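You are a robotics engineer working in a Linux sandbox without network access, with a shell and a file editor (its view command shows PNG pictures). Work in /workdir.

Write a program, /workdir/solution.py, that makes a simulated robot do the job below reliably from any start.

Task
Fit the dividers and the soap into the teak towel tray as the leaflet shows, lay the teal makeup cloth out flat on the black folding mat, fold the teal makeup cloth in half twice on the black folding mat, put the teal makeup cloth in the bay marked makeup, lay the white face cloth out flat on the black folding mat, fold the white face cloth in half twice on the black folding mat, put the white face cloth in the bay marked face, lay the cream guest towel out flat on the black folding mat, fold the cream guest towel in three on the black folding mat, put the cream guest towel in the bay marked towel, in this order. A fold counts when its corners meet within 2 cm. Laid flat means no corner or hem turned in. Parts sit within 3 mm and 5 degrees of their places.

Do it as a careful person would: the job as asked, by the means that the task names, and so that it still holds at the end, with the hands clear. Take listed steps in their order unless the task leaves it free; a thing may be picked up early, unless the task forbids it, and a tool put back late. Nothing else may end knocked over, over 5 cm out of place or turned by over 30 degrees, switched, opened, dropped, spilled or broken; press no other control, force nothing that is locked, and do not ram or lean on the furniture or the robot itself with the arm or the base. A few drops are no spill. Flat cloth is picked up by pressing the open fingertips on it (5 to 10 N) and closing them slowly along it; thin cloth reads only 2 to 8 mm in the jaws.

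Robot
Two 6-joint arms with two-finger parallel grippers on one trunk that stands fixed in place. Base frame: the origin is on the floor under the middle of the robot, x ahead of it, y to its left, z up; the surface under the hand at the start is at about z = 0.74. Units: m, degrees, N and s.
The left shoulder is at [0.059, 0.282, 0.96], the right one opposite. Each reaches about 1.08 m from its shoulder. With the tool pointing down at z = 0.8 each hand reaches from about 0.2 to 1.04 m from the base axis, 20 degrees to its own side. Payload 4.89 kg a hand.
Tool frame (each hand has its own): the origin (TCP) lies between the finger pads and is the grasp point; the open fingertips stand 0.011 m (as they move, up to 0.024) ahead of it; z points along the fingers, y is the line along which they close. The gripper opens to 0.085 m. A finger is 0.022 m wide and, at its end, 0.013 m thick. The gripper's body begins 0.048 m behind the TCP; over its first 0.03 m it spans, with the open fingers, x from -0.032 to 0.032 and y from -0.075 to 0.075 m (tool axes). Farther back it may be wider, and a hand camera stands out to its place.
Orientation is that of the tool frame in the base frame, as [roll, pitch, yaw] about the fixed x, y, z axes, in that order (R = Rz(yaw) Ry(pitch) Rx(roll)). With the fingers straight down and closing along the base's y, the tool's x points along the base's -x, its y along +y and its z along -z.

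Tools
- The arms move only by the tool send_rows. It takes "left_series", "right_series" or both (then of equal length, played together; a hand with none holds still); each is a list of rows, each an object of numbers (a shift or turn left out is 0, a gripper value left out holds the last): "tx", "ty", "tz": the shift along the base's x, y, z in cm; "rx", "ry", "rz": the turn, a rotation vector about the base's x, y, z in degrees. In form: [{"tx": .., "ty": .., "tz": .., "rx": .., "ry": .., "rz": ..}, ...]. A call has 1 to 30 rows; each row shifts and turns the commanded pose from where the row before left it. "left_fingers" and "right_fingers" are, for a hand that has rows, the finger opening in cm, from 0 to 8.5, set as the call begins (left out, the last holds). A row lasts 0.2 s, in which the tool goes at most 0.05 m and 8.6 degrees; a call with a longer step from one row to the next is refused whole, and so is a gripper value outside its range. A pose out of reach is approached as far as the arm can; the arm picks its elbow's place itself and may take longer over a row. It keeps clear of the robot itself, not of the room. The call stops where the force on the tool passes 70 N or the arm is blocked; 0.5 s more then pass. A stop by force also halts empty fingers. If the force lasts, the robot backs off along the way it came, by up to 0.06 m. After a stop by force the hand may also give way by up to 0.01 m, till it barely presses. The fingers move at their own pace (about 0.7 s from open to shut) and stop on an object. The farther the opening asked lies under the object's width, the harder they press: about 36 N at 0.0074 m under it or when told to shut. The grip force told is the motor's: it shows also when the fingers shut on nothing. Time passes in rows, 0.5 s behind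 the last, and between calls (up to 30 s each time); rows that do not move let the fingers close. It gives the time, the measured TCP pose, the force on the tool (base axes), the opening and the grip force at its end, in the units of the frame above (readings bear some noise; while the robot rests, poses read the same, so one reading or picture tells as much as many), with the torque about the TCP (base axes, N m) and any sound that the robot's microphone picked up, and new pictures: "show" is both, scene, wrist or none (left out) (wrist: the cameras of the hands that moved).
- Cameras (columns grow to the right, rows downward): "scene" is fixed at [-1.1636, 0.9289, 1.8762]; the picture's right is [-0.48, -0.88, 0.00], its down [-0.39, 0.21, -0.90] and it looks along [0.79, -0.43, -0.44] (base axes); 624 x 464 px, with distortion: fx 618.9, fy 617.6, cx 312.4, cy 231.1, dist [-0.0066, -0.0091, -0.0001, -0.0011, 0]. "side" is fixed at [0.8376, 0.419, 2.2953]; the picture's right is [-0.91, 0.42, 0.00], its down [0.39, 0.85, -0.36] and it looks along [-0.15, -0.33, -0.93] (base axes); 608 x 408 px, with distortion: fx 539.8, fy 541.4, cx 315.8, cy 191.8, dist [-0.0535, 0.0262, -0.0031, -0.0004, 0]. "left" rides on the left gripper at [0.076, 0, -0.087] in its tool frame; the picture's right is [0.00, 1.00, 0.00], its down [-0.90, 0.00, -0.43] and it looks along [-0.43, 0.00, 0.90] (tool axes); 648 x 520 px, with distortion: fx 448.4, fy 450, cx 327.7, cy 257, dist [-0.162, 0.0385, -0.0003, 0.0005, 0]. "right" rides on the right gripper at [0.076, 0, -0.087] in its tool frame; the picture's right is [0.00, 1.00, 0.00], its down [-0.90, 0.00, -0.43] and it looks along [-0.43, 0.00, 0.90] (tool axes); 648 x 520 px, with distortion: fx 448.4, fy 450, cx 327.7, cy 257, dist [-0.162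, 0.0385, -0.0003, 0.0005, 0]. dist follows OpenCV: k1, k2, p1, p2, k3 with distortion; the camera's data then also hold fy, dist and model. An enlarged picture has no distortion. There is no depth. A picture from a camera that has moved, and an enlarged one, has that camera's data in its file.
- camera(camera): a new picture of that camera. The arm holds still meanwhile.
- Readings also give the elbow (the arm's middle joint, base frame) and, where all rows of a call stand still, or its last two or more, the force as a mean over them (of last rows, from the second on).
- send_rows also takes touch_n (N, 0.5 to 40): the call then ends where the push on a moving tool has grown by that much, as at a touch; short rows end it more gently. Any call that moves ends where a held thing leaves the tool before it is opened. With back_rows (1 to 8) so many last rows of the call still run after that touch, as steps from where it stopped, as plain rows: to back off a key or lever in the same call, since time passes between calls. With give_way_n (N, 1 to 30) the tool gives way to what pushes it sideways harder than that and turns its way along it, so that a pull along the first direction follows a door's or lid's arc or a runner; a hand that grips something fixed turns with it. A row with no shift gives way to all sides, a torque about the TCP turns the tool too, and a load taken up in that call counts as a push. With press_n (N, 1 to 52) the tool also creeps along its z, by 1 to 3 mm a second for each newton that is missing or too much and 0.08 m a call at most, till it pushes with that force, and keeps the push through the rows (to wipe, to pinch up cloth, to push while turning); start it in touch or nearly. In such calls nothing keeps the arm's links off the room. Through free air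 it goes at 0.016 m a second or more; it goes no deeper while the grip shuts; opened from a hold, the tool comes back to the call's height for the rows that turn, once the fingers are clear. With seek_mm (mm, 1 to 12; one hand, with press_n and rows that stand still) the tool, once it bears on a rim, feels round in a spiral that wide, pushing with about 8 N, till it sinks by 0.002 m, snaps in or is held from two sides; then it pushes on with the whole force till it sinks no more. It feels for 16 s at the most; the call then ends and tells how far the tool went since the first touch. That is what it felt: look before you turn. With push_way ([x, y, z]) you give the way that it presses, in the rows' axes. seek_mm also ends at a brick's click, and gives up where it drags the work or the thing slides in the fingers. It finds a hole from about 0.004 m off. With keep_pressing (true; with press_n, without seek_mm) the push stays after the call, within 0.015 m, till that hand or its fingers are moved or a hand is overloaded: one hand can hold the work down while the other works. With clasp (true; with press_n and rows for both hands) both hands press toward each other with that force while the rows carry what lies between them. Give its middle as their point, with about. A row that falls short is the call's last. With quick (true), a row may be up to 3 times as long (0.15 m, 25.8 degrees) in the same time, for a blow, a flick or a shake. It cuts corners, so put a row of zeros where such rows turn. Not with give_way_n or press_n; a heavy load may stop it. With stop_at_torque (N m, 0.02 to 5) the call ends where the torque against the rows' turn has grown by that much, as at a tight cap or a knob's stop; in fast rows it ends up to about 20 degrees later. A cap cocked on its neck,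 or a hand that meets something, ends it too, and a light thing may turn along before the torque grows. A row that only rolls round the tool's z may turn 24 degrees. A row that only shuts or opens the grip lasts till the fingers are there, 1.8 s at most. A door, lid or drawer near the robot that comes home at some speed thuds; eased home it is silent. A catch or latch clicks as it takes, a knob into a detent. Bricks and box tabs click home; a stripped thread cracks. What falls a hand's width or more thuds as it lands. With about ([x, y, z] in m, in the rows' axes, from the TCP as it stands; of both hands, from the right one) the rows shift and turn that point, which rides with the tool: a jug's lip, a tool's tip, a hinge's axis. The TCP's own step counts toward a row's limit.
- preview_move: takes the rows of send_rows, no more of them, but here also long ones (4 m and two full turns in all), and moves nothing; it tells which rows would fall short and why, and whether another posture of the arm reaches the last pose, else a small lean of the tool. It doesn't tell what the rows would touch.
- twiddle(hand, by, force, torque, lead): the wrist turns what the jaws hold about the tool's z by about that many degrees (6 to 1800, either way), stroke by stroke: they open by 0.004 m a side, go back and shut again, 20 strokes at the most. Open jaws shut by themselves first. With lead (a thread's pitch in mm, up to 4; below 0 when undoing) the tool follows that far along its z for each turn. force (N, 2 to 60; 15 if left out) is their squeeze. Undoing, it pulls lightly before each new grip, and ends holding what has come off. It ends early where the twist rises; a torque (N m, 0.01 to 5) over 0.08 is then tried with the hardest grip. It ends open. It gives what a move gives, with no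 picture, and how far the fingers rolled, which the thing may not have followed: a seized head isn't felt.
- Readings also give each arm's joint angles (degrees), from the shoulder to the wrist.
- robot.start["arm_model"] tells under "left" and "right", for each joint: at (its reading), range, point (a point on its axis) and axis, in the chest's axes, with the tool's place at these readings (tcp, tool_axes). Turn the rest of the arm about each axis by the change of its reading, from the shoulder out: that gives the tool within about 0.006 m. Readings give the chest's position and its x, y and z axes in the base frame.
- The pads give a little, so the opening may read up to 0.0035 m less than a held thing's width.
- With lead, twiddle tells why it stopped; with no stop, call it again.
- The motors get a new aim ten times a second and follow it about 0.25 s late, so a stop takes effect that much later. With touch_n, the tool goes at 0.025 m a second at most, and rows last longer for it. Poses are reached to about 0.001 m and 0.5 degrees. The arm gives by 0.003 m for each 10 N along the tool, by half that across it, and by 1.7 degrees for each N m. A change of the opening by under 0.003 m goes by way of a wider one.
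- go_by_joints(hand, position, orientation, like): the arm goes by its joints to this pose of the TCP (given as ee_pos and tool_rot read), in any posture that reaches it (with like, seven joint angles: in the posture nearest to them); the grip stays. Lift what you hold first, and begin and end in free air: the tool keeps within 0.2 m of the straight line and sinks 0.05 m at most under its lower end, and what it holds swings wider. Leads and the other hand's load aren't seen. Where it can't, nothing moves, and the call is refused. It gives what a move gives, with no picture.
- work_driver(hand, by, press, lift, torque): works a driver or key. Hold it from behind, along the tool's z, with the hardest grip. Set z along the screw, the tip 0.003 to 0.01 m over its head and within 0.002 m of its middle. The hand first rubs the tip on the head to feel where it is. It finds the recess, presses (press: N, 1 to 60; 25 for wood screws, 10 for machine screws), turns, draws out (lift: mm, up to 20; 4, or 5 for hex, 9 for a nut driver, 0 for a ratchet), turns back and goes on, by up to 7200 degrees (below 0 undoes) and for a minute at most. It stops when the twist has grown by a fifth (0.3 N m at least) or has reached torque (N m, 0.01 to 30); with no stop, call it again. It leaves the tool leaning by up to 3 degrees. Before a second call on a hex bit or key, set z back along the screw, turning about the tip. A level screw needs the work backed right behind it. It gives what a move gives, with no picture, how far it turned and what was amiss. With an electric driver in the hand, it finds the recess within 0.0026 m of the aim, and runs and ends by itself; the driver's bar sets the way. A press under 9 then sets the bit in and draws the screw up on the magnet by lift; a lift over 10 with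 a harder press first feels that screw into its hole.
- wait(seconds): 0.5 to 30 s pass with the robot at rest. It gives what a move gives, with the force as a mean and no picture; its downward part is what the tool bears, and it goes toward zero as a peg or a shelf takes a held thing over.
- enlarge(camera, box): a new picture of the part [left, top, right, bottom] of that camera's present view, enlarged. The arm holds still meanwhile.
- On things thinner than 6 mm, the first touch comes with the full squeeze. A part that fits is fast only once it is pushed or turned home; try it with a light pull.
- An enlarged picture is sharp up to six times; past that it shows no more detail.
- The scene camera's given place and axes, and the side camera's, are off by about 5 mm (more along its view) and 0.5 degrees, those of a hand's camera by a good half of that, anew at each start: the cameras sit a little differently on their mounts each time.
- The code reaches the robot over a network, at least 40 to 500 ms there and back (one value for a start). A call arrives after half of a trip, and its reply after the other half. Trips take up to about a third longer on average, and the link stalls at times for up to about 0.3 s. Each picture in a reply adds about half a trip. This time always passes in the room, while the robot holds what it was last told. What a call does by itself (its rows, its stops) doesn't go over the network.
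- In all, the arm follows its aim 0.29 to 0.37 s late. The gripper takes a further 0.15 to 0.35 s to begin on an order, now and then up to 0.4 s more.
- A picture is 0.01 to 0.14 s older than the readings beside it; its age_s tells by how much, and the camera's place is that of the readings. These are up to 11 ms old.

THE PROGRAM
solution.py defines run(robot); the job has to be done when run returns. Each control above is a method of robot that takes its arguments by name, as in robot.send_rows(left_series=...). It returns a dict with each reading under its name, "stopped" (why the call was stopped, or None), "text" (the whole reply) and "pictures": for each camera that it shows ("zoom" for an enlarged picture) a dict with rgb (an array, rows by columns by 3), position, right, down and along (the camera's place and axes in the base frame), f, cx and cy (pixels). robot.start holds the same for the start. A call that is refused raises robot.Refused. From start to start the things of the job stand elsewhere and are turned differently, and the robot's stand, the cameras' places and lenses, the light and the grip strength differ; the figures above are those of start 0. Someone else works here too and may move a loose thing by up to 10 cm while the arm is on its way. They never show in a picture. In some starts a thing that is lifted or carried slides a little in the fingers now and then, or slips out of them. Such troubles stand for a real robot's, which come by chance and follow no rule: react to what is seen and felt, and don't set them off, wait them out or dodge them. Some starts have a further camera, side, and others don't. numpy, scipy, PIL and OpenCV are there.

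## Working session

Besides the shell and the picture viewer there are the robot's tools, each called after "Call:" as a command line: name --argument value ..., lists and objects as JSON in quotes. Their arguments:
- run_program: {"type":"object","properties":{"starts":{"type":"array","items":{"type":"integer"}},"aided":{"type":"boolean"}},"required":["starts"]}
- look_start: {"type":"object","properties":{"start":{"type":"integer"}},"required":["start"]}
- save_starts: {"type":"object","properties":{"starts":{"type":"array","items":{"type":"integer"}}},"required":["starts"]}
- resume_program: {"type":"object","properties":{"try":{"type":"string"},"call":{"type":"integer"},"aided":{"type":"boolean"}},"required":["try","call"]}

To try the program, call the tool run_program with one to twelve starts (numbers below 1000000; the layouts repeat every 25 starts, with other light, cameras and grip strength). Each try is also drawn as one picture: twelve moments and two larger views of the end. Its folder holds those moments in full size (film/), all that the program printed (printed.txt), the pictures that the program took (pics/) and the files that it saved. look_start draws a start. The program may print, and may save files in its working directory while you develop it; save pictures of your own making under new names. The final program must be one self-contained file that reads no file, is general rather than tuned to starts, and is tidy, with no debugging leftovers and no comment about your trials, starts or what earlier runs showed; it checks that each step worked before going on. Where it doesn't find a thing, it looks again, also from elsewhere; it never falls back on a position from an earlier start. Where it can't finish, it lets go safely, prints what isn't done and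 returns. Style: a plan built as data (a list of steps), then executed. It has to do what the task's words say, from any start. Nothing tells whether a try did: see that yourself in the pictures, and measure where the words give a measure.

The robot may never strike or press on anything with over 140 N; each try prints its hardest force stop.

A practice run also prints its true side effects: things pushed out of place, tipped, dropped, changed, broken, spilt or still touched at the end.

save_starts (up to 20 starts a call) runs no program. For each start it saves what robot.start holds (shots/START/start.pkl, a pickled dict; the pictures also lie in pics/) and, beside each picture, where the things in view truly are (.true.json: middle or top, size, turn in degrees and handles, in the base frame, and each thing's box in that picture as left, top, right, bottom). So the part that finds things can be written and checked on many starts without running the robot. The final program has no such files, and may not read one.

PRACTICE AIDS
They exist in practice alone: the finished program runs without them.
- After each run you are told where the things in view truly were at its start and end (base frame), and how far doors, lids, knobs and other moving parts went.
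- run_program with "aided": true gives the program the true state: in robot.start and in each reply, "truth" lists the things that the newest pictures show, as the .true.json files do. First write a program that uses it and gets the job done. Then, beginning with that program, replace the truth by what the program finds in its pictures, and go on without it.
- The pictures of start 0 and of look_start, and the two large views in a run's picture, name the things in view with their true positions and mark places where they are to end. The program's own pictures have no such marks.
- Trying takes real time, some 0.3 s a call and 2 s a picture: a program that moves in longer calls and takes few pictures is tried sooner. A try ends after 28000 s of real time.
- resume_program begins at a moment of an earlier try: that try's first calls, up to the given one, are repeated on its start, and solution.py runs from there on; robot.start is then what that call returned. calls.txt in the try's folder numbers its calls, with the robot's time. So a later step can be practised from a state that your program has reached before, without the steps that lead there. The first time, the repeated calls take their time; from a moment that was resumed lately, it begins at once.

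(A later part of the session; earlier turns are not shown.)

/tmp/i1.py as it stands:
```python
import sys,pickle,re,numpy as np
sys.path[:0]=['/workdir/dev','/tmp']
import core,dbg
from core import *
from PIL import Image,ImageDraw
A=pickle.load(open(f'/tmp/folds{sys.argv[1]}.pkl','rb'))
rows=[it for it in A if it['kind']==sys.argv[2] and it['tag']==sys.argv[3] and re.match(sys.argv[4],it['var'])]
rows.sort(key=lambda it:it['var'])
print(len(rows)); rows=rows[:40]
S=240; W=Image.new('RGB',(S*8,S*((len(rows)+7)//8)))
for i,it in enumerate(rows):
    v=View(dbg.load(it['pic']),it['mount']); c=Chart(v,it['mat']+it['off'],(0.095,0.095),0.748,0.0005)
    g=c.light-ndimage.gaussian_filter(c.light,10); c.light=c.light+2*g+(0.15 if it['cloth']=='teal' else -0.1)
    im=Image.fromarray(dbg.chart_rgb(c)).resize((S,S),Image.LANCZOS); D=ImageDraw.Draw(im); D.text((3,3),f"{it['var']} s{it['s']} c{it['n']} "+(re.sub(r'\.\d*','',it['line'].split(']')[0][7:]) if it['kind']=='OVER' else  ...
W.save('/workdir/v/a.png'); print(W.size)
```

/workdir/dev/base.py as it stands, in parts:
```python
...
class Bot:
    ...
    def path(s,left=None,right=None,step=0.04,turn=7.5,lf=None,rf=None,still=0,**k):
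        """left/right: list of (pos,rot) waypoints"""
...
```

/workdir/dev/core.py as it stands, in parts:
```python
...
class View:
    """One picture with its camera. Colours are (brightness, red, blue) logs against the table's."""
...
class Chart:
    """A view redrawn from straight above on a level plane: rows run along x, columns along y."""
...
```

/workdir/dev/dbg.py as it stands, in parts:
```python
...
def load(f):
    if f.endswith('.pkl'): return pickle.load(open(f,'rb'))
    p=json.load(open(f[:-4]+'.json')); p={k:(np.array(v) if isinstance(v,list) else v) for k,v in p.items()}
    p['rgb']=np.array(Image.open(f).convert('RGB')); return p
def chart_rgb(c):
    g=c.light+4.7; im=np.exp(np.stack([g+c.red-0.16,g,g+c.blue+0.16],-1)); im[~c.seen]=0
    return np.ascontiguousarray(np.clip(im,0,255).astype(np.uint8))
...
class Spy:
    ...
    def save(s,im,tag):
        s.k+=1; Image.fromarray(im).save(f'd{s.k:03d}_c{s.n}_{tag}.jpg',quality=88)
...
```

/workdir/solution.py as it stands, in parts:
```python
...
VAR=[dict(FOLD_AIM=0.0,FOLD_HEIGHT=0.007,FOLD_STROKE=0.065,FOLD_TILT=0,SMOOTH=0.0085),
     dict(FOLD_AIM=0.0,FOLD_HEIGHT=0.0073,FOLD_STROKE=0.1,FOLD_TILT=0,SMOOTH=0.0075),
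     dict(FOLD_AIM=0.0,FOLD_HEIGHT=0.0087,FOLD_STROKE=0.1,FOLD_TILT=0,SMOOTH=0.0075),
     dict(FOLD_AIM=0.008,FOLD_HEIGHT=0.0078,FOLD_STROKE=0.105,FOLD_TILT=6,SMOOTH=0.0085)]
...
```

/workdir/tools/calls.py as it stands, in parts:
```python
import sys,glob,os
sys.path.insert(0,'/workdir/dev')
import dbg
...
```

Call:
run_program --starts '[30,33,35,37,38,41,42,43,45,46,47,48]' --aided true

```text
start 30: the program ran to its end; ended at 890 s after 393 calls; force stops 0; side effects: none; picture: runs/025_start30/film.png
truly, at the start (base frame, m): long divider middle [0.942, -0.426, 0.767], turned -87.0 degrees; short divider middle [0.908, -0.405, 0.767], turned -87.0 degrees; green bath soap middle [0.941, -0.179, 0.755], turned -55.0 degrees; teal makeup cloth middle [0.57, 0.258, 0.759]; black folding mat top [0.645, -0.07, 0.743], turned -90.0 degrees; bay marked makeup top [0.779, -0.374, 0.746], turned -90.0 degrees; white face cloth middle [0.771, 0.346, 0.758]; bay marked face top [0.597, -0.374, 0.746], turned -90.0 degrees; cream guest towel middle [0.962, 0.061, 0.762]; bay marked towel top [0.719, -0.532, 0.746], turned -90.0 degrees; teak towel tray middle [0.688, -0.45, 0.766], turned -90.0 degrees; slotted beech block middle [0.922, -0.347, 0.75], turned -87.0 degrees
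truly, at the end (base frame, m): long divider middle [0.942, -0.426, 0.767], turned -87.0 degrees; short divider middle [0.908, -0.405, 0.767], turned -87.0 degrees; green bath soap middle [0.941, -0.179, 0.755], turned -55.0 degrees; teal makeup cloth middle [0.576, -0.035, 0.748]; black folding mat top [0.645, -0.07, 0.743], turned -90.0 degrees; bay marked makeup top [0.779, -0.374, 0.746], turned -90.0 degrees; white face cloth middle [0.771, 0.346, 0.758]; bay marked face top [0.597, -0.374, 0.746], turned -90.0 degrees; cream guest towel middle [0.962, 0.061, 0.762]; bay marked towel top [0.719, -0.532, 0.746], turned -90.0 degrees; teak towel tray middle [0.688, -0.45, 0.766], turned -90.0 degrees
Stopping: the job has taken too long

start 33: the program ran to its end; ended at 888 s after 411 calls; force stops 0; side effects: none; picture: runs/025_start33/film.png
truly, at the start (base frame, m): long divider middle [0.9, -0.46, 0.767], turned -95.0 degrees; short divider middle [0.869, -0.435, 0.767], turned -95.0 degrees; green bath soap middle [0.809, -0.155, 0.755], turned -113.0 degrees; teal makeup cloth middle [0.607, 0.222, 0.759]; black folding mat top [0.595, -0.07, 0.743], turned -90.0 degrees; bay marked makeup top [0.729, -0.374, 0.746], turned -90.0 degrees; white face cloth middle [0.788, 0.325, 0.758]; bay marked face top [0.547, -0.374, 0.746], turned -90.0 degrees; cream guest towel middle [0.853, 0.076, 0.761]; bay marked towel top [0.669, -0.532, 0.746], turned -90.0 degrees; teak towel tray middle [0.638, -0.45, 0.766], turned -90.0 degrees; slotted beech block middle [0.892, -0.379, 0.75], turned -95.0 degrees; slotted beech block middle [0.882, -0.494, 0.75], turned -95.0 degrees; leaflet middle [1.053, -0.426, 0.873], turned -93.0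 degrees
truly, at the end (base frame, m): long divider middle [0.9, -0.46, 0.767], turned -95.0 degrees; short divider middle [0.869, -0.435, 0.767], turned -95.0 degrees; green bath soap middle [0.809, -0.155, 0.755], turned -113.0 degrees; teal makeup cloth middle [0.607, 0.222, 0.759]; black folding mat top [0.595, -0.07, 0.743], turned -90.0 degrees; white face cloth middle [0.526, -0.05, 0.753]; bay marked face top [0.547, -0.374, 0.746], turned -90.0 degrees; cream guest towel middle [0.853, 0.076, 0.761]; bay marked towel top [0.669, -0.532, 0.746], turned -90.0 degrees; teak towel tray middle [0.638, -0.45, 0.766], turned -90.0 degrees
Stopping: the job has taken too long

start 35: the program ran to its end; ended at 868 s after 362 calls; force stops 0; side effects: none; picture: runs/025_start35/film.png
truly, at the start (base frame, m): long divider middle [0.966, -0.299, 0.767], turned -92.0 degrees; short divider middle [0.933, -0.275, 0.767], turned -92.0 degrees; green bath soap middle [0.89, -0.102, 0.755], turned -3.0 degrees; teal makeup cloth middle [0.594, 0.327, 0.765]; black folding mat top [0.645, -0.02, 0.743], turned -90.0 degrees; bay marked makeup top [0.779, -0.324, 0.746], turned -90.0 degrees; white face cloth middle [0.815, 0.369, 0.755]; bay marked face top [0.597, -0.324, 0.746], turned -90.0 degrees; cream guest towel middle [0.945, 0.051, 0.763]; bay marked towel top [0.719, -0.482, 0.746], turned -90.0 degrees; teak towel tray middle [0.688, -0.4, 0.766], turned -90.0 degrees; slotted beech block middle [0.95, -0.333, 0.75], turned -92.0 degrees; slotted beech block middle [0.953, -0.218, 0.75], turned -92.0 degrees
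truly, at the end (base frame, m): long divider middle [0.966, -0.299, 0.767], turned -92.0 degrees; short divider middle [0.933, -0.275, 0.767], turned -92.0 degrees; green bath soap middle [0.89, -0.102, 0.755], turned -3.0 degrees; teal makeup cloth middle [0.565, 0.003, 0.751]; black folding mat top [0.645, -0.02, 0.743], turned -90.0 degrees; bay marked makeup top [0.779, -0.324, 0.746], turned -90.0 degrees; white face cloth middle [0.815, 0.369, 0.755]; bay marked face top [0.597, -0.324, 0.746], turned -90.0 degrees; cream guest towel middle [0.945, 0.051, 0.763]; bay marked towel top [0.719, -0.482, 0.746], turned -90.0 degrees; teak towel tray middle [0.688, -0.4, 0.766], turned -90.0 degrees
Stopping: the job has taken too long

start 37: the program ran to its end; ended at 875 s after 378 calls; force stops 0; side effects: none; picture: runs/025_start37/film.png
truly, at the start (base frame, m): long divider middle [1.001, -0.313, 0.763], turned -91.0 degrees; short divider middle [0.921, -0.339, 0.767], turned -95.0 degrees; green bath soap middle [0.882, -0.078, 0.755], turned 15.0 degrees; teal makeup cloth middle [0.625, 0.329, 0.757]; black folding mat top [0.645, -0.02, 0.743], turned -90.0 degrees; bay marked makeup top [0.779, -0.324, 0.746], turned -90.0 degrees; white face cloth middle [0.837, 0.393, 0.758]; bay marked face top [0.597, -0.324, 0.746], turned -90.0 degrees; cream guest towel middle [0.925, 0.11, 0.758]; bay marked towel top [0.719, -0.482, 0.746], turned -90.0 degrees
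truly, at the end (base frame, m): long divider middle [1.001, -0.313, 0.763], turned -91.0 degrees; short divider middle [0.921, -0.339, 0.767], turned -95.0 degrees; green bath soap middle [0.882, -0.078, 0.755], turned 15.0 degrees; teal makeup cloth middle [0.539, -0.003, 0.749]; black folding mat top [0.645, -0.02, 0.743], turned -90.0 degrees; bay marked makeup top [0.779, -0.324, 0.746], turned -90.0 degrees; white face cloth middle [0.837, 0.393, 0.758]; bay marked face top [0.597, -0.324, 0.746], turned -90.0 degrees; cream guest towel middle [0.925, 0.11, 0.758]; bay marked towel top [0.719, -0.482, 0.746], turned -90.0 degrees
Stopping: the job has taken too long

start 38: the program ran to its end; ended at 889 s after 374 calls; force stops 0; side effects: none; picture: runs/025_start38/film.png
truly, at the start (base frame, m): long divider middle [0.964, -0.395, 0.767], turned -88.0 degrees; short divider middle [0.931, -0.373, 0.767], turned -88.0 degrees; green bath soap middle [0.923, -0.07, 0.755], turned -51.0 degrees; teal makeup cloth middle [0.547, 0.285, 0.758]; black folding mat top [0.645, -0.02, 0.743], turned -90.0 degrees; bay marked makeup top [0.779, -0.324, 0.746], turned -90.0 degrees; white face cloth middle [0.8, 0.38, 0.759]; bay marked face top [0.597, -0.324, 0.746], turned -90.0 degrees; cream guest towel middle [0.875, 0.06, 0.761]; bay marked towel top [0.719, -0.482, 0.746], turned -90.0 degrees
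truly, at the end (base frame, m): long divider middle [0.964, -0.395, 0.767], turned -88.0 degrees; short divider middle [0.931, -0.373, 0.767], turned -88.0 degrees; green bath soap middle [0.923, -0.07, 0.755], turned -51.0 degrees; teal makeup cloth middle [0.547, 0.285, 0.758]; black folding mat top [0.645, -0.02, 0.743], turned -90.0 degrees; bay marked makeup top [0.779, -0.324, 0.746], turned -90.0 degrees; white face cloth middle [0.671, -0.007, 0.746]; bay marked face top [0.597, -0.324, 0.746], turned -90.0 degrees; cream guest towel middle [0.874, 0.058, 0.759]; bay marked towel top [0.719, -0.482, 0.746], turned -90.0 degrees; teak towel tray middle [0.688, -0.4, 0.766], turned -90.0 degrees
Stopping: the job has taken too long

start 41: the program ran to its end; ended at 884 s after 365 calls; force stops 0; side effects: none; picture: runs/025_start41/film.png
truly, at the start (base frame, m): long divider middle [0.947, -0.424, 0.767], turned -97.0 degrees; short divider middle [0.917, -0.398, 0.767], turned -97.0 degrees; green bath soap middle [0.869, -0.163, 0.755], turned -25.0 degrees; teal makeup cloth middle [0.555, 0.234, 0.755]; black folding mat top [0.645, -0.12, 0.743], turned -90.0 degrees; bay marked makeup top [0.779, -0.424, 0.746], turned -90.0 degrees; white face cloth middle [0.812, 0.314, 0.758]; bay marked face top [0.597, -0.424, 0.746], turned -90.0 degrees; cream guest towel middle [0.919, 0.001, 0.759]; bay marked towel top [0.719, -0.582, 0.746], turned -90.0 degrees; teak towel tray middle [0.688, -0.5, 0.766], turned -90.0 degrees
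truly, at the end (base frame, m): long divider middle [0.947, -0.424, 0.767], turned -97.0 degrees; short divider middle [0.917, -0.398, 0.767], turned -97.0 degrees; green bath soap middle [0.869, -0.163, 0.755], turned -25.0 degrees; teal makeup cloth middle [0.67, -0.073, 0.757]; black folding mat top [0.645, -0.12, 0.743], turned -90.0 degrees; bay marked makeup top [0.779, -0.424, 0.746], turned -90.0 degrees; white face cloth middle [0.812, 0.314, 0.758]; bay marked face top [0.597, -0.424, 0.746], turned -90.0 degrees; cream guest towel middle [0.919, 0.0, 0.759]; bay marked towel top [0.719, -0.582, 0.746], turned -90.0 degrees; slotted beech block middle [0.941, -0.343, 0.75], turned -97.0 degrees; teak towel tray middle [0.688, -0.5, 0.766], turned -90.0 degrees; slotted beech block middle [0.927, -0.457, 0.75], turned -97.0 degrees
Stopping: the job has taken too long

start 42: the program ran to its end; ended at 878 s after 366 calls; force stops 0; side effects: none; picture: runs/025_start42/film.png
truly, at the start (base frame, m): long divider middle [0.844, -0.338, 0.767], turned -86.0 degrees; short divider middle [0.81, -0.318, 0.767], turned -86.0 degrees; green bath soap middle [0.823, -0.032, 0.755], turned -80.0 degrees; teal makeup cloth middle [0.517, 0.366, 0.759]; black folding mat top [0.545, 0.03, 0.743], turned -90.0 degrees; bay marked makeup top [0.679, -0.274, 0.746], turned -90.0 degrees; white face cloth middle [0.718, 0.449, 0.758]; bay marked face top [0.497, -0.274, 0.746], turned -90.0 degrees; cream guest towel middle [0.82, 0.156, 0.763]; bay marked towel top [0.619, -0.432, 0.746], turned -90.0 degrees; teak towel tray middle [0.588, -0.35, 0.766], turned -90.0 degrees
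truly, at the end (base frame, m): long divider middle [0.844, -0.338, 0.767], turned -86.0 degrees; short divider middle [0.81, -0.318, 0.767], turned -86.0 degrees; green bath soap middle [0.823, -0.032, 0.755], turned -80.0 degrees; teal makeup cloth middle [0.505, 0.001, 0.753]; black folding mat top [0.545, 0.03, 0.743], turned -90.0 degrees; bay marked makeup top [0.679, -0.274, 0.746], turned -90.0 degrees; white face cloth middle [0.718, 0.449, 0.758]; bay marked face top [0.497, -0.274, 0.746], turned -90.0 degrees; cream guest towel middle [0.82, 0.156, 0.763]; bay marked towel top [0.619, -0.432, 0.746], turned -90.0 degrees; teak towel tray middle [0.588, -0.35, 0.766], turned -90.0 degrees
Stopping: the job has taken too long

start 43: the program ran to its end; ended at 872 s after 363 calls; force stops 0; side effects: none; picture: runs/025_start43/film.png
truly, at the start (base frame, m): long divider middle [0.899, -0.33, 0.767], turned -90.0 degrees; short divider middle [0.866, -0.308, 0.767], turned -90.0 degrees; green bath soap middle [0.86, -0.012, 0.755], turned 43.0 degrees; teal makeup cloth middle [0.563, 0.379, 0.761]; black folding mat top [0.595, 0.03, 0.743], turned -90.0 degrees; bay marked makeup top [0.729, -0.274, 0.746], turned -90.0 degrees; white face cloth middle [0.792, 0.466, 0.756]; bay marked face top [0.547, -0.274, 0.746], turned -90.0 degrees; cream guest towel middle [0.9, 0.167, 0.763]; bay marked towel top [0.669, -0.432, 0.746], turned -90.0 degrees
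truly, at the end (base frame, m): long divider middle [0.899, -0.33, 0.767], turned -90.0 degrees; short divider middle [0.866, -0.308, 0.767], turned -90.0 degrees; green bath soap middle [0.86, -0.012, 0.755], turned 43.0 degrees; teal makeup cloth middle [0.563, 0.379, 0.761]; black folding mat top [0.595, 0.03, 0.743], turned -90.0 degrees; bay marked makeup top [0.729, -0.274, 0.746], turned -90.0 degrees; white face cloth middle [0.578, 0.052, 0.748]; bay marked face top [0.547, -0.274, 0.746], turned -90.0 degrees; cream guest towel middle [0.9, 0.167, 0.763]; bay marked towel top [0.669, -0.432, 0.746], turned -90.0 degrees; teak towel tray middle [0.638, -0.35, 0.766], turned -90.0 degrees
Stopping: the job has taken too long

start 45: the program ran to its end; ended at 395 s after 173 calls; force stops 0; side effects: none; picture: runs/025_start45/film.png
truly, at the start (base frame, m): long divider middle [0.945, -0.379, 0.767], turned -95.0 degrees; short divider middle [0.914, -0.354, 0.767], turned -95.0 degrees; green bath soap middle [0.932, -0.048, 0.755], turned -87.0 degrees; teal makeup cloth middle [0.57, 0.265, 0.758]; black folding mat top [0.645, -0.02, 0.743], turned -90.0 degrees; bay marked makeup top [0.779, -0.324, 0.746], turned -90.0 degrees; white face cloth middle [0.784, 0.381, 0.757]; bay marked face top [0.597, -0.324, 0.746], turned -90.0 degrees; cream guest towel middle [0.886, 0.135, 0.759]; bay marked towel top [0.719, -0.482, 0.746], turned -90.0 degrees; teak towel tray middle [0.688, -0.4, 0.766], turned -90.0 degrees; slotted beech block middle [0.937, -0.298, 0.75], turned -95.0 degrees; slotted beech block middle [0.927, -0.413, 0.75], turned -95.0 degrees
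truly, at the end (base frame, m): long divider middle [0.945, -0.379, 0.767], turned -95.0 degrees; short divider middle [0.914, -0.354, 0.767], turned -95.0 degrees; green bath soap middle [0.932, -0.048, 0.755], turned -87.0 degrees; teal makeup cloth middle [0.714, 0.048, 0.765]; black folding mat top [0.645, -0.02, 0.743], turned -90.0 degrees; bay marked makeup top [0.779, -0.324, 0.746], turned -90.0 degrees; white face cloth middle [0.784, 0.381, 0.757]; bay marked face top [0.597, -0.324, 0.746], turned -90.0 degrees; cream guest towel middle [0.886, 0.135, 0.759]; bay marked towel top [0.719, -0.482, 0.746], turned -90.0 degrees; teak towel tray middle [0.688, -0.4, 0.766], turned -90.0 degrees; slotted beech block middle [0.937, -0.298, 0.75], turned -95.0 degrees
Stopping: the teal makeup cloth can't be lifted

start 46: the program ran to its end; ended at 932 s after 400 calls; force stops 0; side effects: none; picture: runs/025_start46/film.png
truly, at the start (base frame, m): long divider middle [0.945, -0.302, 0.767], turned -86.0 degrees; short divider middle [0.911, -0.282, 0.767], turned -86.0 degrees; green bath soap middle [0.834, -0.168, 0.755], turned 102.0 degrees; teal makeup cloth middle [0.555, 0.313, 0.757]; black folding mat top [0.645, -0.02, 0.743], turned -90.0 degrees; bay marked makeup top [0.779, -0.324, 0.746], turned -90.0 degrees; white face cloth middle [0.789, 0.385, 0.754]; bay marked face top [0.597, -0.324, 0.746], turned -90.0 degrees; cream guest towel middle [0.888, 0.129, 0.763]; bay marked towel top [0.719, -0.482, 0.746], turned -90.0 degrees; teak towel tray middle [0.688, -0.4, 0.766], turned -90.0 degrees
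truly, at the end (base frame, m): long divider middle [0.945, -0.302, 0.767], turned -86.0 degrees; short divider middle [0.911, -0.282, 0.767], turned -86.0 degrees; green bath soap middle [0.834, -0.168, 0.755], turned 102.0 degrees; teal makeup cloth middle [0.557, -0.002, 0.749]; black folding mat top [0.645, -0.02, 0.743], turned -90.0 degrees; bay marked makeup top [0.779, -0.324, 0.746], turned -90.0 degrees; white face cloth middle [0.789, 0.385, 0.754]; bay marked face top [0.597, -0.324, 0.746], turned -90.0 degrees; cream guest towel middle [0.89, 0.129, 0.762]; bay marked towel top [0.719, -0.482, 0.746], turned -90.0 degrees; teak towel tray middle [0.688, -0.4, 0.766], turned -90.0 degrees
Stopping: the job has taken too long

start 47: the program ran to its end; ended at 867 s after 399 calls; force stops 0; side effects: none; picture: runs/025_start47/film.png
truly, at the start (base frame, m): long divider middle [0.951, -0.157, 0.767], turned -94.0 degrees; short divider middle [0.919, -0.132, 0.767], turned -94.0 degrees; green bath soap middle [0.863, 0.034, 0.755], turned -33.0 degrees; teal makeup cloth middle [0.595, 0.397, 0.757]; black folding mat top [0.645, 0.08, 0.743], turned -90.0 degrees; bay marked makeup top [0.779, -0.224, 0.746], turned -90.0 degrees; white face cloth middle [0.84, 0.468, 0.755]; bay marked face top [0.597, -0.224, 0.746], turned -90.0 degrees; cream guest towel middle [0.916, 0.166, 0.76]; bay marked towel top [0.719, -0.382, 0.746], turned -90.0 degrees; teak towel tray middle [0.688, -0.3, 0.766], turned -90.0 degrees; slotted beech block middle [0.941, -0.076, 0.75], turned -94.0 degrees
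truly, at the end (base frame, m): long divider middle [0.951, -0.157, 0.767], turned -94.0 degrees; short divider middle [0.919, -0.132, 0.767], turned -94.0 degrees; green bath soap middle [0.863, 0.034, 0.755], turned -33.0 degrees; teal makeup cloth middle [0.595, 0.397, 0.757]; black folding mat top [0.645, 0.08, 0.743], turned -90.0 degrees; bay marked makeup top [0.779, -0.224, 0.746], turned -90.0 degrees; white face cloth middle [0.56, 0.067, 0.755]; bay marked face top [0.597, -0.224, 0.746], turned -90.0 degrees; cream guest towel middle [0.916, 0.166, 0.76]; bay marked towel top [0.719, -0.382, 0.746], turned -90.0 degrees; teak towel tray middle [0.688, -0.3, 0.766], turned -90.0 degrees; slotted beech block middle [0.941, -0.076, 0.75], turned -94.0 degrees
Stopping: the job has taken too long

start 48: the program ran to its end; ended at 897 s after 427 calls; force stops 0; side effects: tw teal is still touched; picture: runs/025_start48/film.png
truly, at the start (base frame, m): long divider middle [0.901, -0.464, 0.767], turned -91.0 degrees; short divider middle [0.868, -0.441, 0.767], turned -91.0 degrees; green bath soap middle [0.834, -0.195, 0.755], turned 79.0 degrees; teal makeup cloth middle [0.519, 0.244, 0.761]; black folding mat top [0.595, -0.07, 0.743], turned -90.0 degrees; bay marked makeup top [0.729, -0.374, 0.746], turned -90.0 degrees; white face cloth middle [0.773, 0.341, 0.755]; bay marked face top [0.547, -0.374, 0.746], turned -90.0 degrees; cream guest towel middle [0.887, 0.033, 0.756]; bay marked towel top [0.669, -0.532, 0.746], turned -90.0 degrees; teak towel tray middle [0.638, -0.45, 0.766], turned -90.0 degrees; slotted beech block middle [0.887, -0.384, 0.75], turned -91.0 degrees; slotted beech block middle [0.885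, -0.499, 0.75], turned -91.0 degrees
truly, at the end (base frame, m): long divider middle [0.901, -0.464, 0.767], turned -91.0 degrees; short divider middle [0.868, -0.441, 0.767], turned -91.0 degrees; green bath soap middle [0.834, -0.195, 0.755], turned 79.0 degrees; teal makeup cloth middle [0.817, 0.915, 0.988]; black folding mat top [0.595, -0.07, 0.743], turned -90.0 degrees; bay marked makeup top [0.729, -0.374, 0.746], turned -90.0 degrees; white face cloth middle [0.773, 0.341, 0.755]; bay marked face top [0.547, -0.374, 0.746], turned -90.0 degrees; cream guest towel middle [0.887, 0.033, 0.756]; bay marked towel top [0.669, -0.532, 0.746], turned -90.0 degrees; teak towel tray middle [0.638, -0.45, 0.766], turned -90.0 degrees
Stopping: the job has taken too long
```

```bash
cd /workdir; python /tmp/g3.py 025; python /tmp/i1.py 025 OVER fold2 ''; grep -c EXC runs/025_*/log.txt | grep -v ":0"; grep -n "# P" runs/025_start45/log.txt | cut -c1-150;  grep -n "# P" runs/025_start48/log.txt | cut -c1-150 | head -40
```

```text
168
30
(1920, 960)
20:# P 27 s, done: find the mat and calibrate the hand cameras
24:# P 31 s, done: tray
91:# P    stopped in row 4 (left hand): the held thing left the tool; the commanded pose is now the measured one
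108:# P    stopped in row 4 (right hand): the held thing left the tool; the commanded pose is now the measured one
124:# P    stopped in row 4 (right hand): the held thing left the tool; the commanded pose is now the measured one
143:# P    stopped in row 4 (right hand): the held thing left the tool; the commanded pose is now the measured one
160:# P    stopped in row 10 (left hand): the held thing left the tool; the commanded pose is now the measured one
177:# P    stopped in row 11 (right hand): the held thing left the tool; the commanded pose is now the measured one
194:# P    stopped in row 11 (left hand): the held thing left the tool; the commanded pose is now the measured one
212:# P    stopped in row 5 (left hand): the held thing left the tool; the commanded pose is now the measured one
230:# P    stopped in row 7 (left hand): the held thing left the tool; the commanded pose is now the measured one
246:# P    stopped in row 9 (left hand): the held thing left the tool; the commanded pose is now the measured one
251:# P Stopping: the teal makeup cloth can't be lifted
255:# P Not done: 0 flat; 0 fold; 0 second; 1 flat; 1 fold; 1 second; 2 flat; 2 fold; 2 second; 3 flat; 3 fold; 3 second; 4 flat; 4 fold; 4 second; 5 
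20:# P 32 s, done: find the mat and calibrate the hand cameras
24:# P 36 s, done: tray
128:# P 241 s, done: 0 flat (6 moves, sides 246, 247, 247, 240 mm, corners rounded by 3, 1, 5, 3 mm, 97 % of its area)
145:# P 282 s, done: 0 fold (sides 252, 124, 247, 122 mm)
183:# P 336 s, done: 0 second (ends 2, -7 mm apart, sides 123, 129, 121, 124 mm)
331:# P 619 s, failed: 1 flat: the teal makeup cloth is not in sight
356:# P 651 s, failed: 1 flat: the teal makeup cloth is not in sight
381:# P 684 s, failed: 1 flat: the teal makeup cloth is not in sight
406:# P 716 s, failed: 1 flat: the teal makeup cloth is not in sight
431:# P 750 s, failed: 1 flat: the teal makeup cloth is not in sight
456:# P 784 s, failed: 1 flat: the teal makeup cloth is not in sight
481:# P 819 s, failed: 1 flat: the teal makeup cloth is not in sight
506:# P 854 s, failed: 1 flat: the teal makeup cloth is not in sight
531:# P 888 s, failed: 1 flat: the teal makeup cloth is not in sight
535:# P Stopping: the job has taken too long
539:# P Not done: 1 flat; 1 fold; 1 second; 2 flat; 2 fold; 2 second; 3 flat; 3 fold; 3 second; 4 flat; 4 fold; 4 second; 5 flat; 5 fold; 5 second; 6 
```

View /workdir/v/a.png

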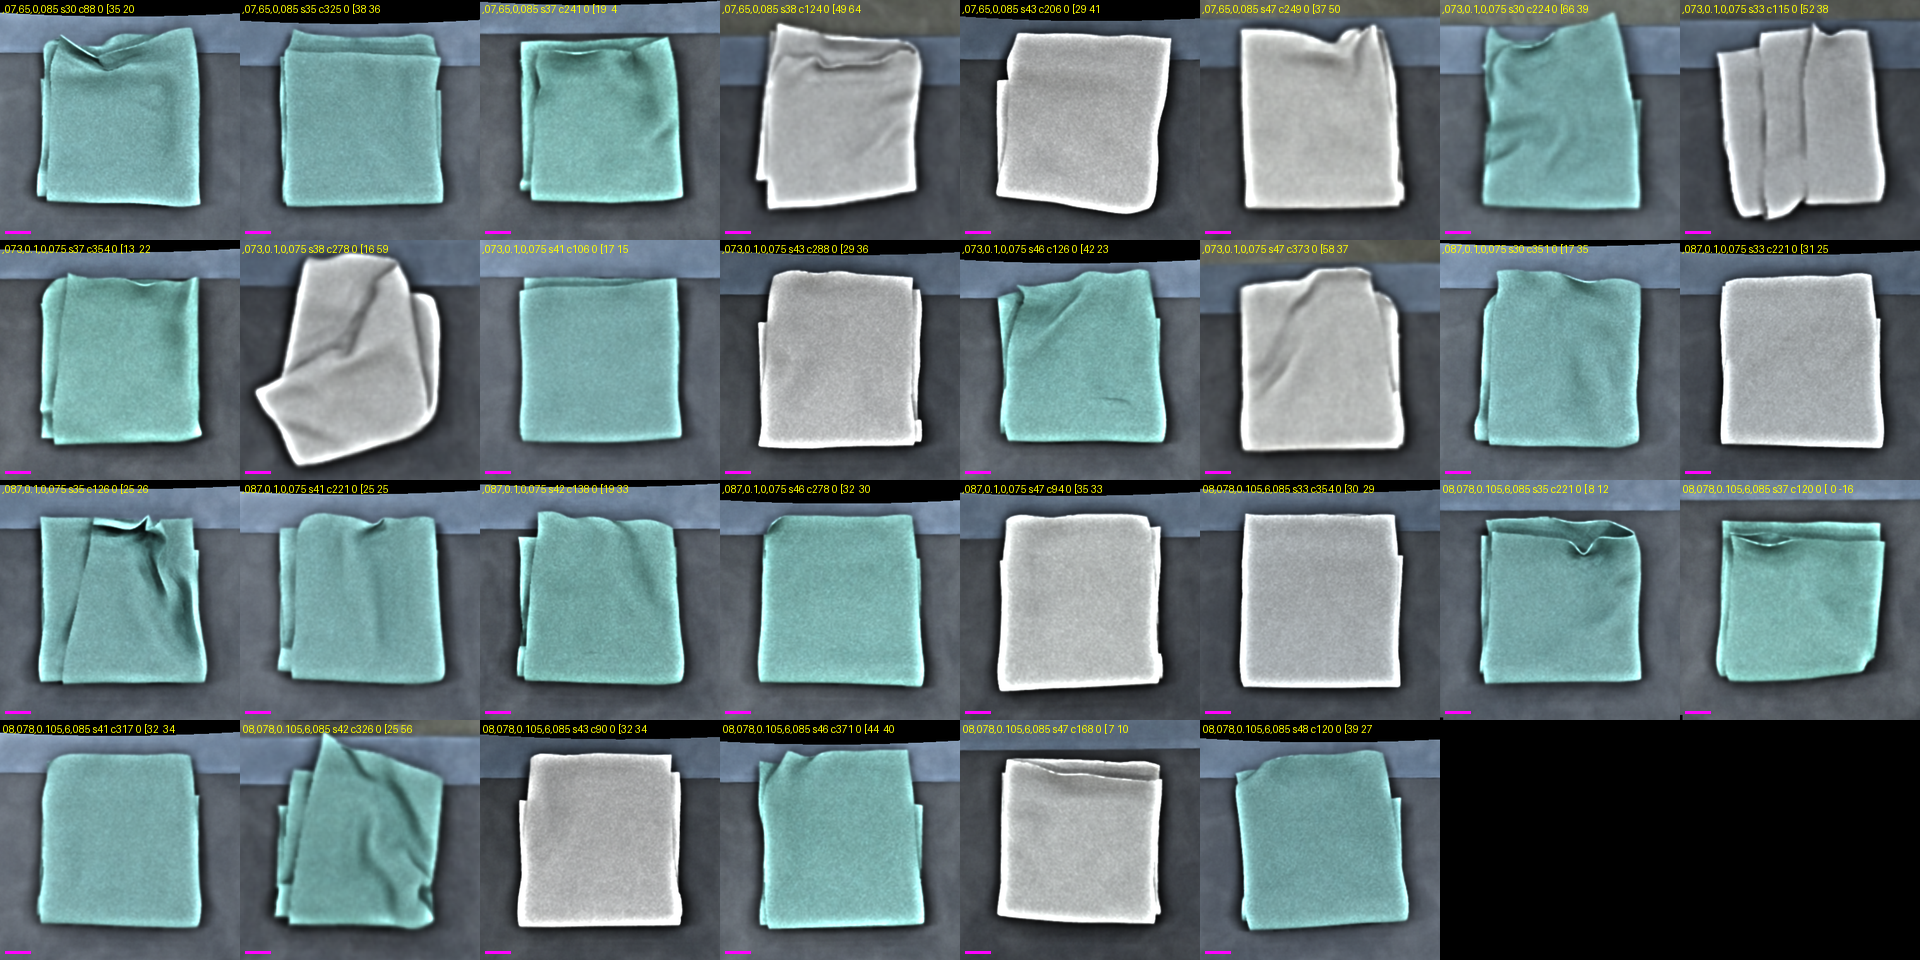

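```bash
cd /workdir; cat > /tmp/i2.py <<'E'
import sys,glob,re
S=lambda d:int(d.split('start')[-1].split('_')[0]); rows=[]
for d in sorted(glob.glob(f'/workdir/runs/{sys.argv[1]}_*'),key=S):
    cur=None
    for l in open(d+'/log.txt'):
        if l.startswith('# VAR'): cur=[','.join(re.findall(r': ([\d.]+)',l)).replace('0.0',''),S(d)]; rows.append(cur)
        elif cur and l.startswith('# OVER'): cur.append(re.sub(r'\.\d*','',l.split(']')[0][7:]).replace('  ',' ')+']')
        elif cur and l.startswith('# pinched'): cur.append('w'+re.search(r"', ([\d.]+)",l)[1])
        elif cur and l.startswith('# LAG'): cur.append('lag%.0f'%(1000*float(l.split()[2])))
        elif cur and l.startswith('# FOLDED'): cur.append('off%.0f'%(1000*float(l.split(']')[-2].split('[')[0])))
        elif cur and l.startswith('# P'): cur.append(re.sub(r'.*? s, ','',l.strip())[:70] if 'failed' in l else 'OK' if 'done' in l else l[4:40]); cur=None
for r in sorted(rows): print(*r)
E
python /tmp/i2.py 025; cat > /tmp/i3.py <<'E'
import sys,pickle,re,numpy as np
sys.path[:0]=['/workdir/dev','/tmp']
import core,dbg
from core import *
from PIL import Image,ImageDraw
A=pickle.load(open(f'/tmp/folds{sys.argv[1]}.pkl','rb')); rows=[]
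for i,it in enumerate(A):
    if it['kind']=='OVER' and it['tag']!='smooth' and (i+1==len(A) or A[i+1]['tag']!='slid' or A[i+1]['kind']!='OVER'):
        rows.append([it]+[x for x in A[i+1:i+2] if x['tag']=='smooth'])
rows.sort(key=lambda r:r[0]['var']); rows=sum(rows,[])[:40]
S=240; W=Image.new('RGB',(S*8,S*((len(rows)+7)//8)))
for i,it in enumerate(rows):
    v=View(dbg.load(it['pic']),it['mount']); c=Chart(v,it['mat']+it['off'],(0.085,0.085),0.748,0.0005)
    g=c.light-ndimage.gaussian_filter(c.light,10); c.light=c.light+2*g+(0.15 if it['cloth']=='teal' else -0.1)
    im=Image.fromarray(dbg.chart_rgb(c)).resize((S,S),Image.LANCZOS); D=ImageDraw.Draw(im); D.text((3,3),f"{it['var'][:10]} s{it['s']} c{it['n']} "+re.sub(r'\.\d*','',it['line'].split(']')[0][7:]),fill=(255,255,0) if it['tag']!='smooth' else (255,0,0)); D.line((5,S-8,5+S*20/170,S-8),fill=(255,0,255),width=3); W.paste(im,(i%8*S,i//8*S))
W.save('/workdir/v/a.png'); print(W.size)
E
python /tmp/i3.py 025
```

```text
,07,65,0,085 30 w0.0037 0 [35 20 ] 1 [ 8 24] 2 [-4 26] 3 [-1 26 ] failed: 0 second: its ends are -2, 26 mm apart and its sides 130, 132,
,07,65,0,085 35 w0.0052 0 [38 36] 1 [13 15] 2 [-12 16] 3 [-8 19] failed: 0 second: its ends are -8, 20 mm apart and its sides 129, 135,
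,07,65,0,085 37 w0.0034 0 [19 4] 1 [-2 -3] lag27 9 [67 54] off0 failed: 1 second: folded, its sides are 152, 123, 147, 133 mm and its 
,07,65,0,085 38 w0.0042 0 [49 64] failed: 0 second: its ends are 49, 65 mm apart and its sides 118, 121,
,07,65,0,085 43 w0.0035 0 [29 41] 1 [14 8] 2 [11 11 ] lag6 off7 failed: 1 second: folded, its sides are 143, 125, 131, 121 mm and its 
,07,65,0,085 47 w0.0079 0 [37 50] 1 [ 21 -34] 2 [ 8 21 ] 3 [ 19 -30] failed: 2 second: its ends are 19, -31 mm apart and its sides 135, 122
,073,0.1,0,075 30 w0.0033 0 [66 39] failed: 0 second: its ends are 66, 39 mm apart and its sides 158, 112,
,073,0.1,0,075 33 w0.005 0 [52 38] 1 [ 1 -25] 2 [ 8 -17] 3 [7 6] lag0 off31 failed: 0 second: folded, its sides are 129, 129, 135, 116 mm and its 
,073,0.1,0,075 37 w0.0031 0 [13 22] 1 [-0 -1] lag18 9 [60 64] off7 failed: 1 second: folded, its sides are 147, 123, 157, 132 mm and its 
,073,0.1,0,075 38 w0.011 0 [16 59] failed: 0 second: its ends are 17, 60 mm apart and its sides 113, 108,
,073,0.1,0,075 41 w0.0036 0 [17 15] 1 [-6 -8] lag13 9 [45 43] off0 failed: 0 second: folded, its sides are 139, 124, 142, 131 mm and its 
,073,0.1,0,075 43 w0.0036 0 [29 36] 1 [-5 0] lag7 off8 OK
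,073,0.1,0,075 46 w0.0036 0 [42 23] 1 [-9 3] lag19 9 [27 41] off30 failed: 0 second: folded, its sides are 130, 118, 136, 135 mm and its 
,073,0.1,0,075 47 w0.0036 0 [58 37] failed: 2 second: its ends are 59, 38 mm apart and its sides 153, 120,
,087,0.1,0,075 30 w0.0074 0 [17 35] 1 [ 3 -11] 2 [ 1 -0] lag0 off10 OK
,087,0.1,0,075 33 w0.0038 0 [31 25] 1 [ 9 19] 2 [ 9 -13] 3 [4 9] lag14 9 [59 58] off16 failed: 0 second: folded, its sides are 142, 120, 145, 131 mm and its 
,087,0.1,0,075 35 w0.0025 0 [25 26 ] 1 [-2 19] 2 [-0 18] 3 [-0 12] lag26 9 [34 28] off9 failed: 0 second: folded, its sides are 138, 121, 142, 130 mm and its 
,087,0.1,0,075 41 w0.0117 0 [25 25] 1 [ 3 -4] lag0 off0 OK
,087,0.1,0,075 42 w0.0038 0 [19 33] 1 [6 0] lag0 off0 OK
,087,0.1,0,075 46 w0.0034 0 [32 30] 1 [-7 -8] lag0 off0 OK
,087,0.1,0,075 47 w0.0032 0 [35 33] 1 [-8 -2] lag0 off5 OK
08,078,0.105,6,085 33 w0.0029 0 [30 29] 1 [-17 27] 2 [ 6 24] 3 [-13 18] failed: 0 second: its ends are -14, 18 mm apart and its sides 118, 144
08,078,0.105,6,085 35 w0.0078 0 [ 8 12 ] 1 [ 0 -10] 2 [ 0 -6] lag11 9 [70 40] off0 failed: 0 second: folded, its sides are 121, 128, 145, 132 mm and its 
08,078,0.105,6,085 37 w0.005 0 [ 0 -16] 1 [ 1 -11] 2 [0 7] lag10 9 [28 29] off0 OK
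08,078,0.105,6,085 41 w0.0036 0 [32 34] 1 [ -2 -16] 2 [ 7 13] 3 [ -0 -11] lag0 off0 OK
08,078,0.105,6,085 42 w0.0035 0 [25 56] failed: 1 second: its ends are 25, 56 mm apart and its sides 122, 115,
08,078,0.105,6,085 43 w0.0037 0 [32 34] 1 [-12 -3] 2 [7 5] lag0 off0 OK
08,078,0.105,6,085 46 w0.0083 0 [44 40] 1 [-11  -8] 2 [ 7 10] lag10 9 [42 42] off0 failed: 1 second: folded, its sides are 145, 124, 138, 128 mm and its 
08,078,0.105,6,085 47 w0.0031 0 [ 7 10] 1 [-1 -0] lag15 9 [42 40] off0 OK
08,078,0.105,6,085 48 w0.0041 0 [39 27] 1 [ 1 -7] lag0 off0 OK
(1920, 1200)
```

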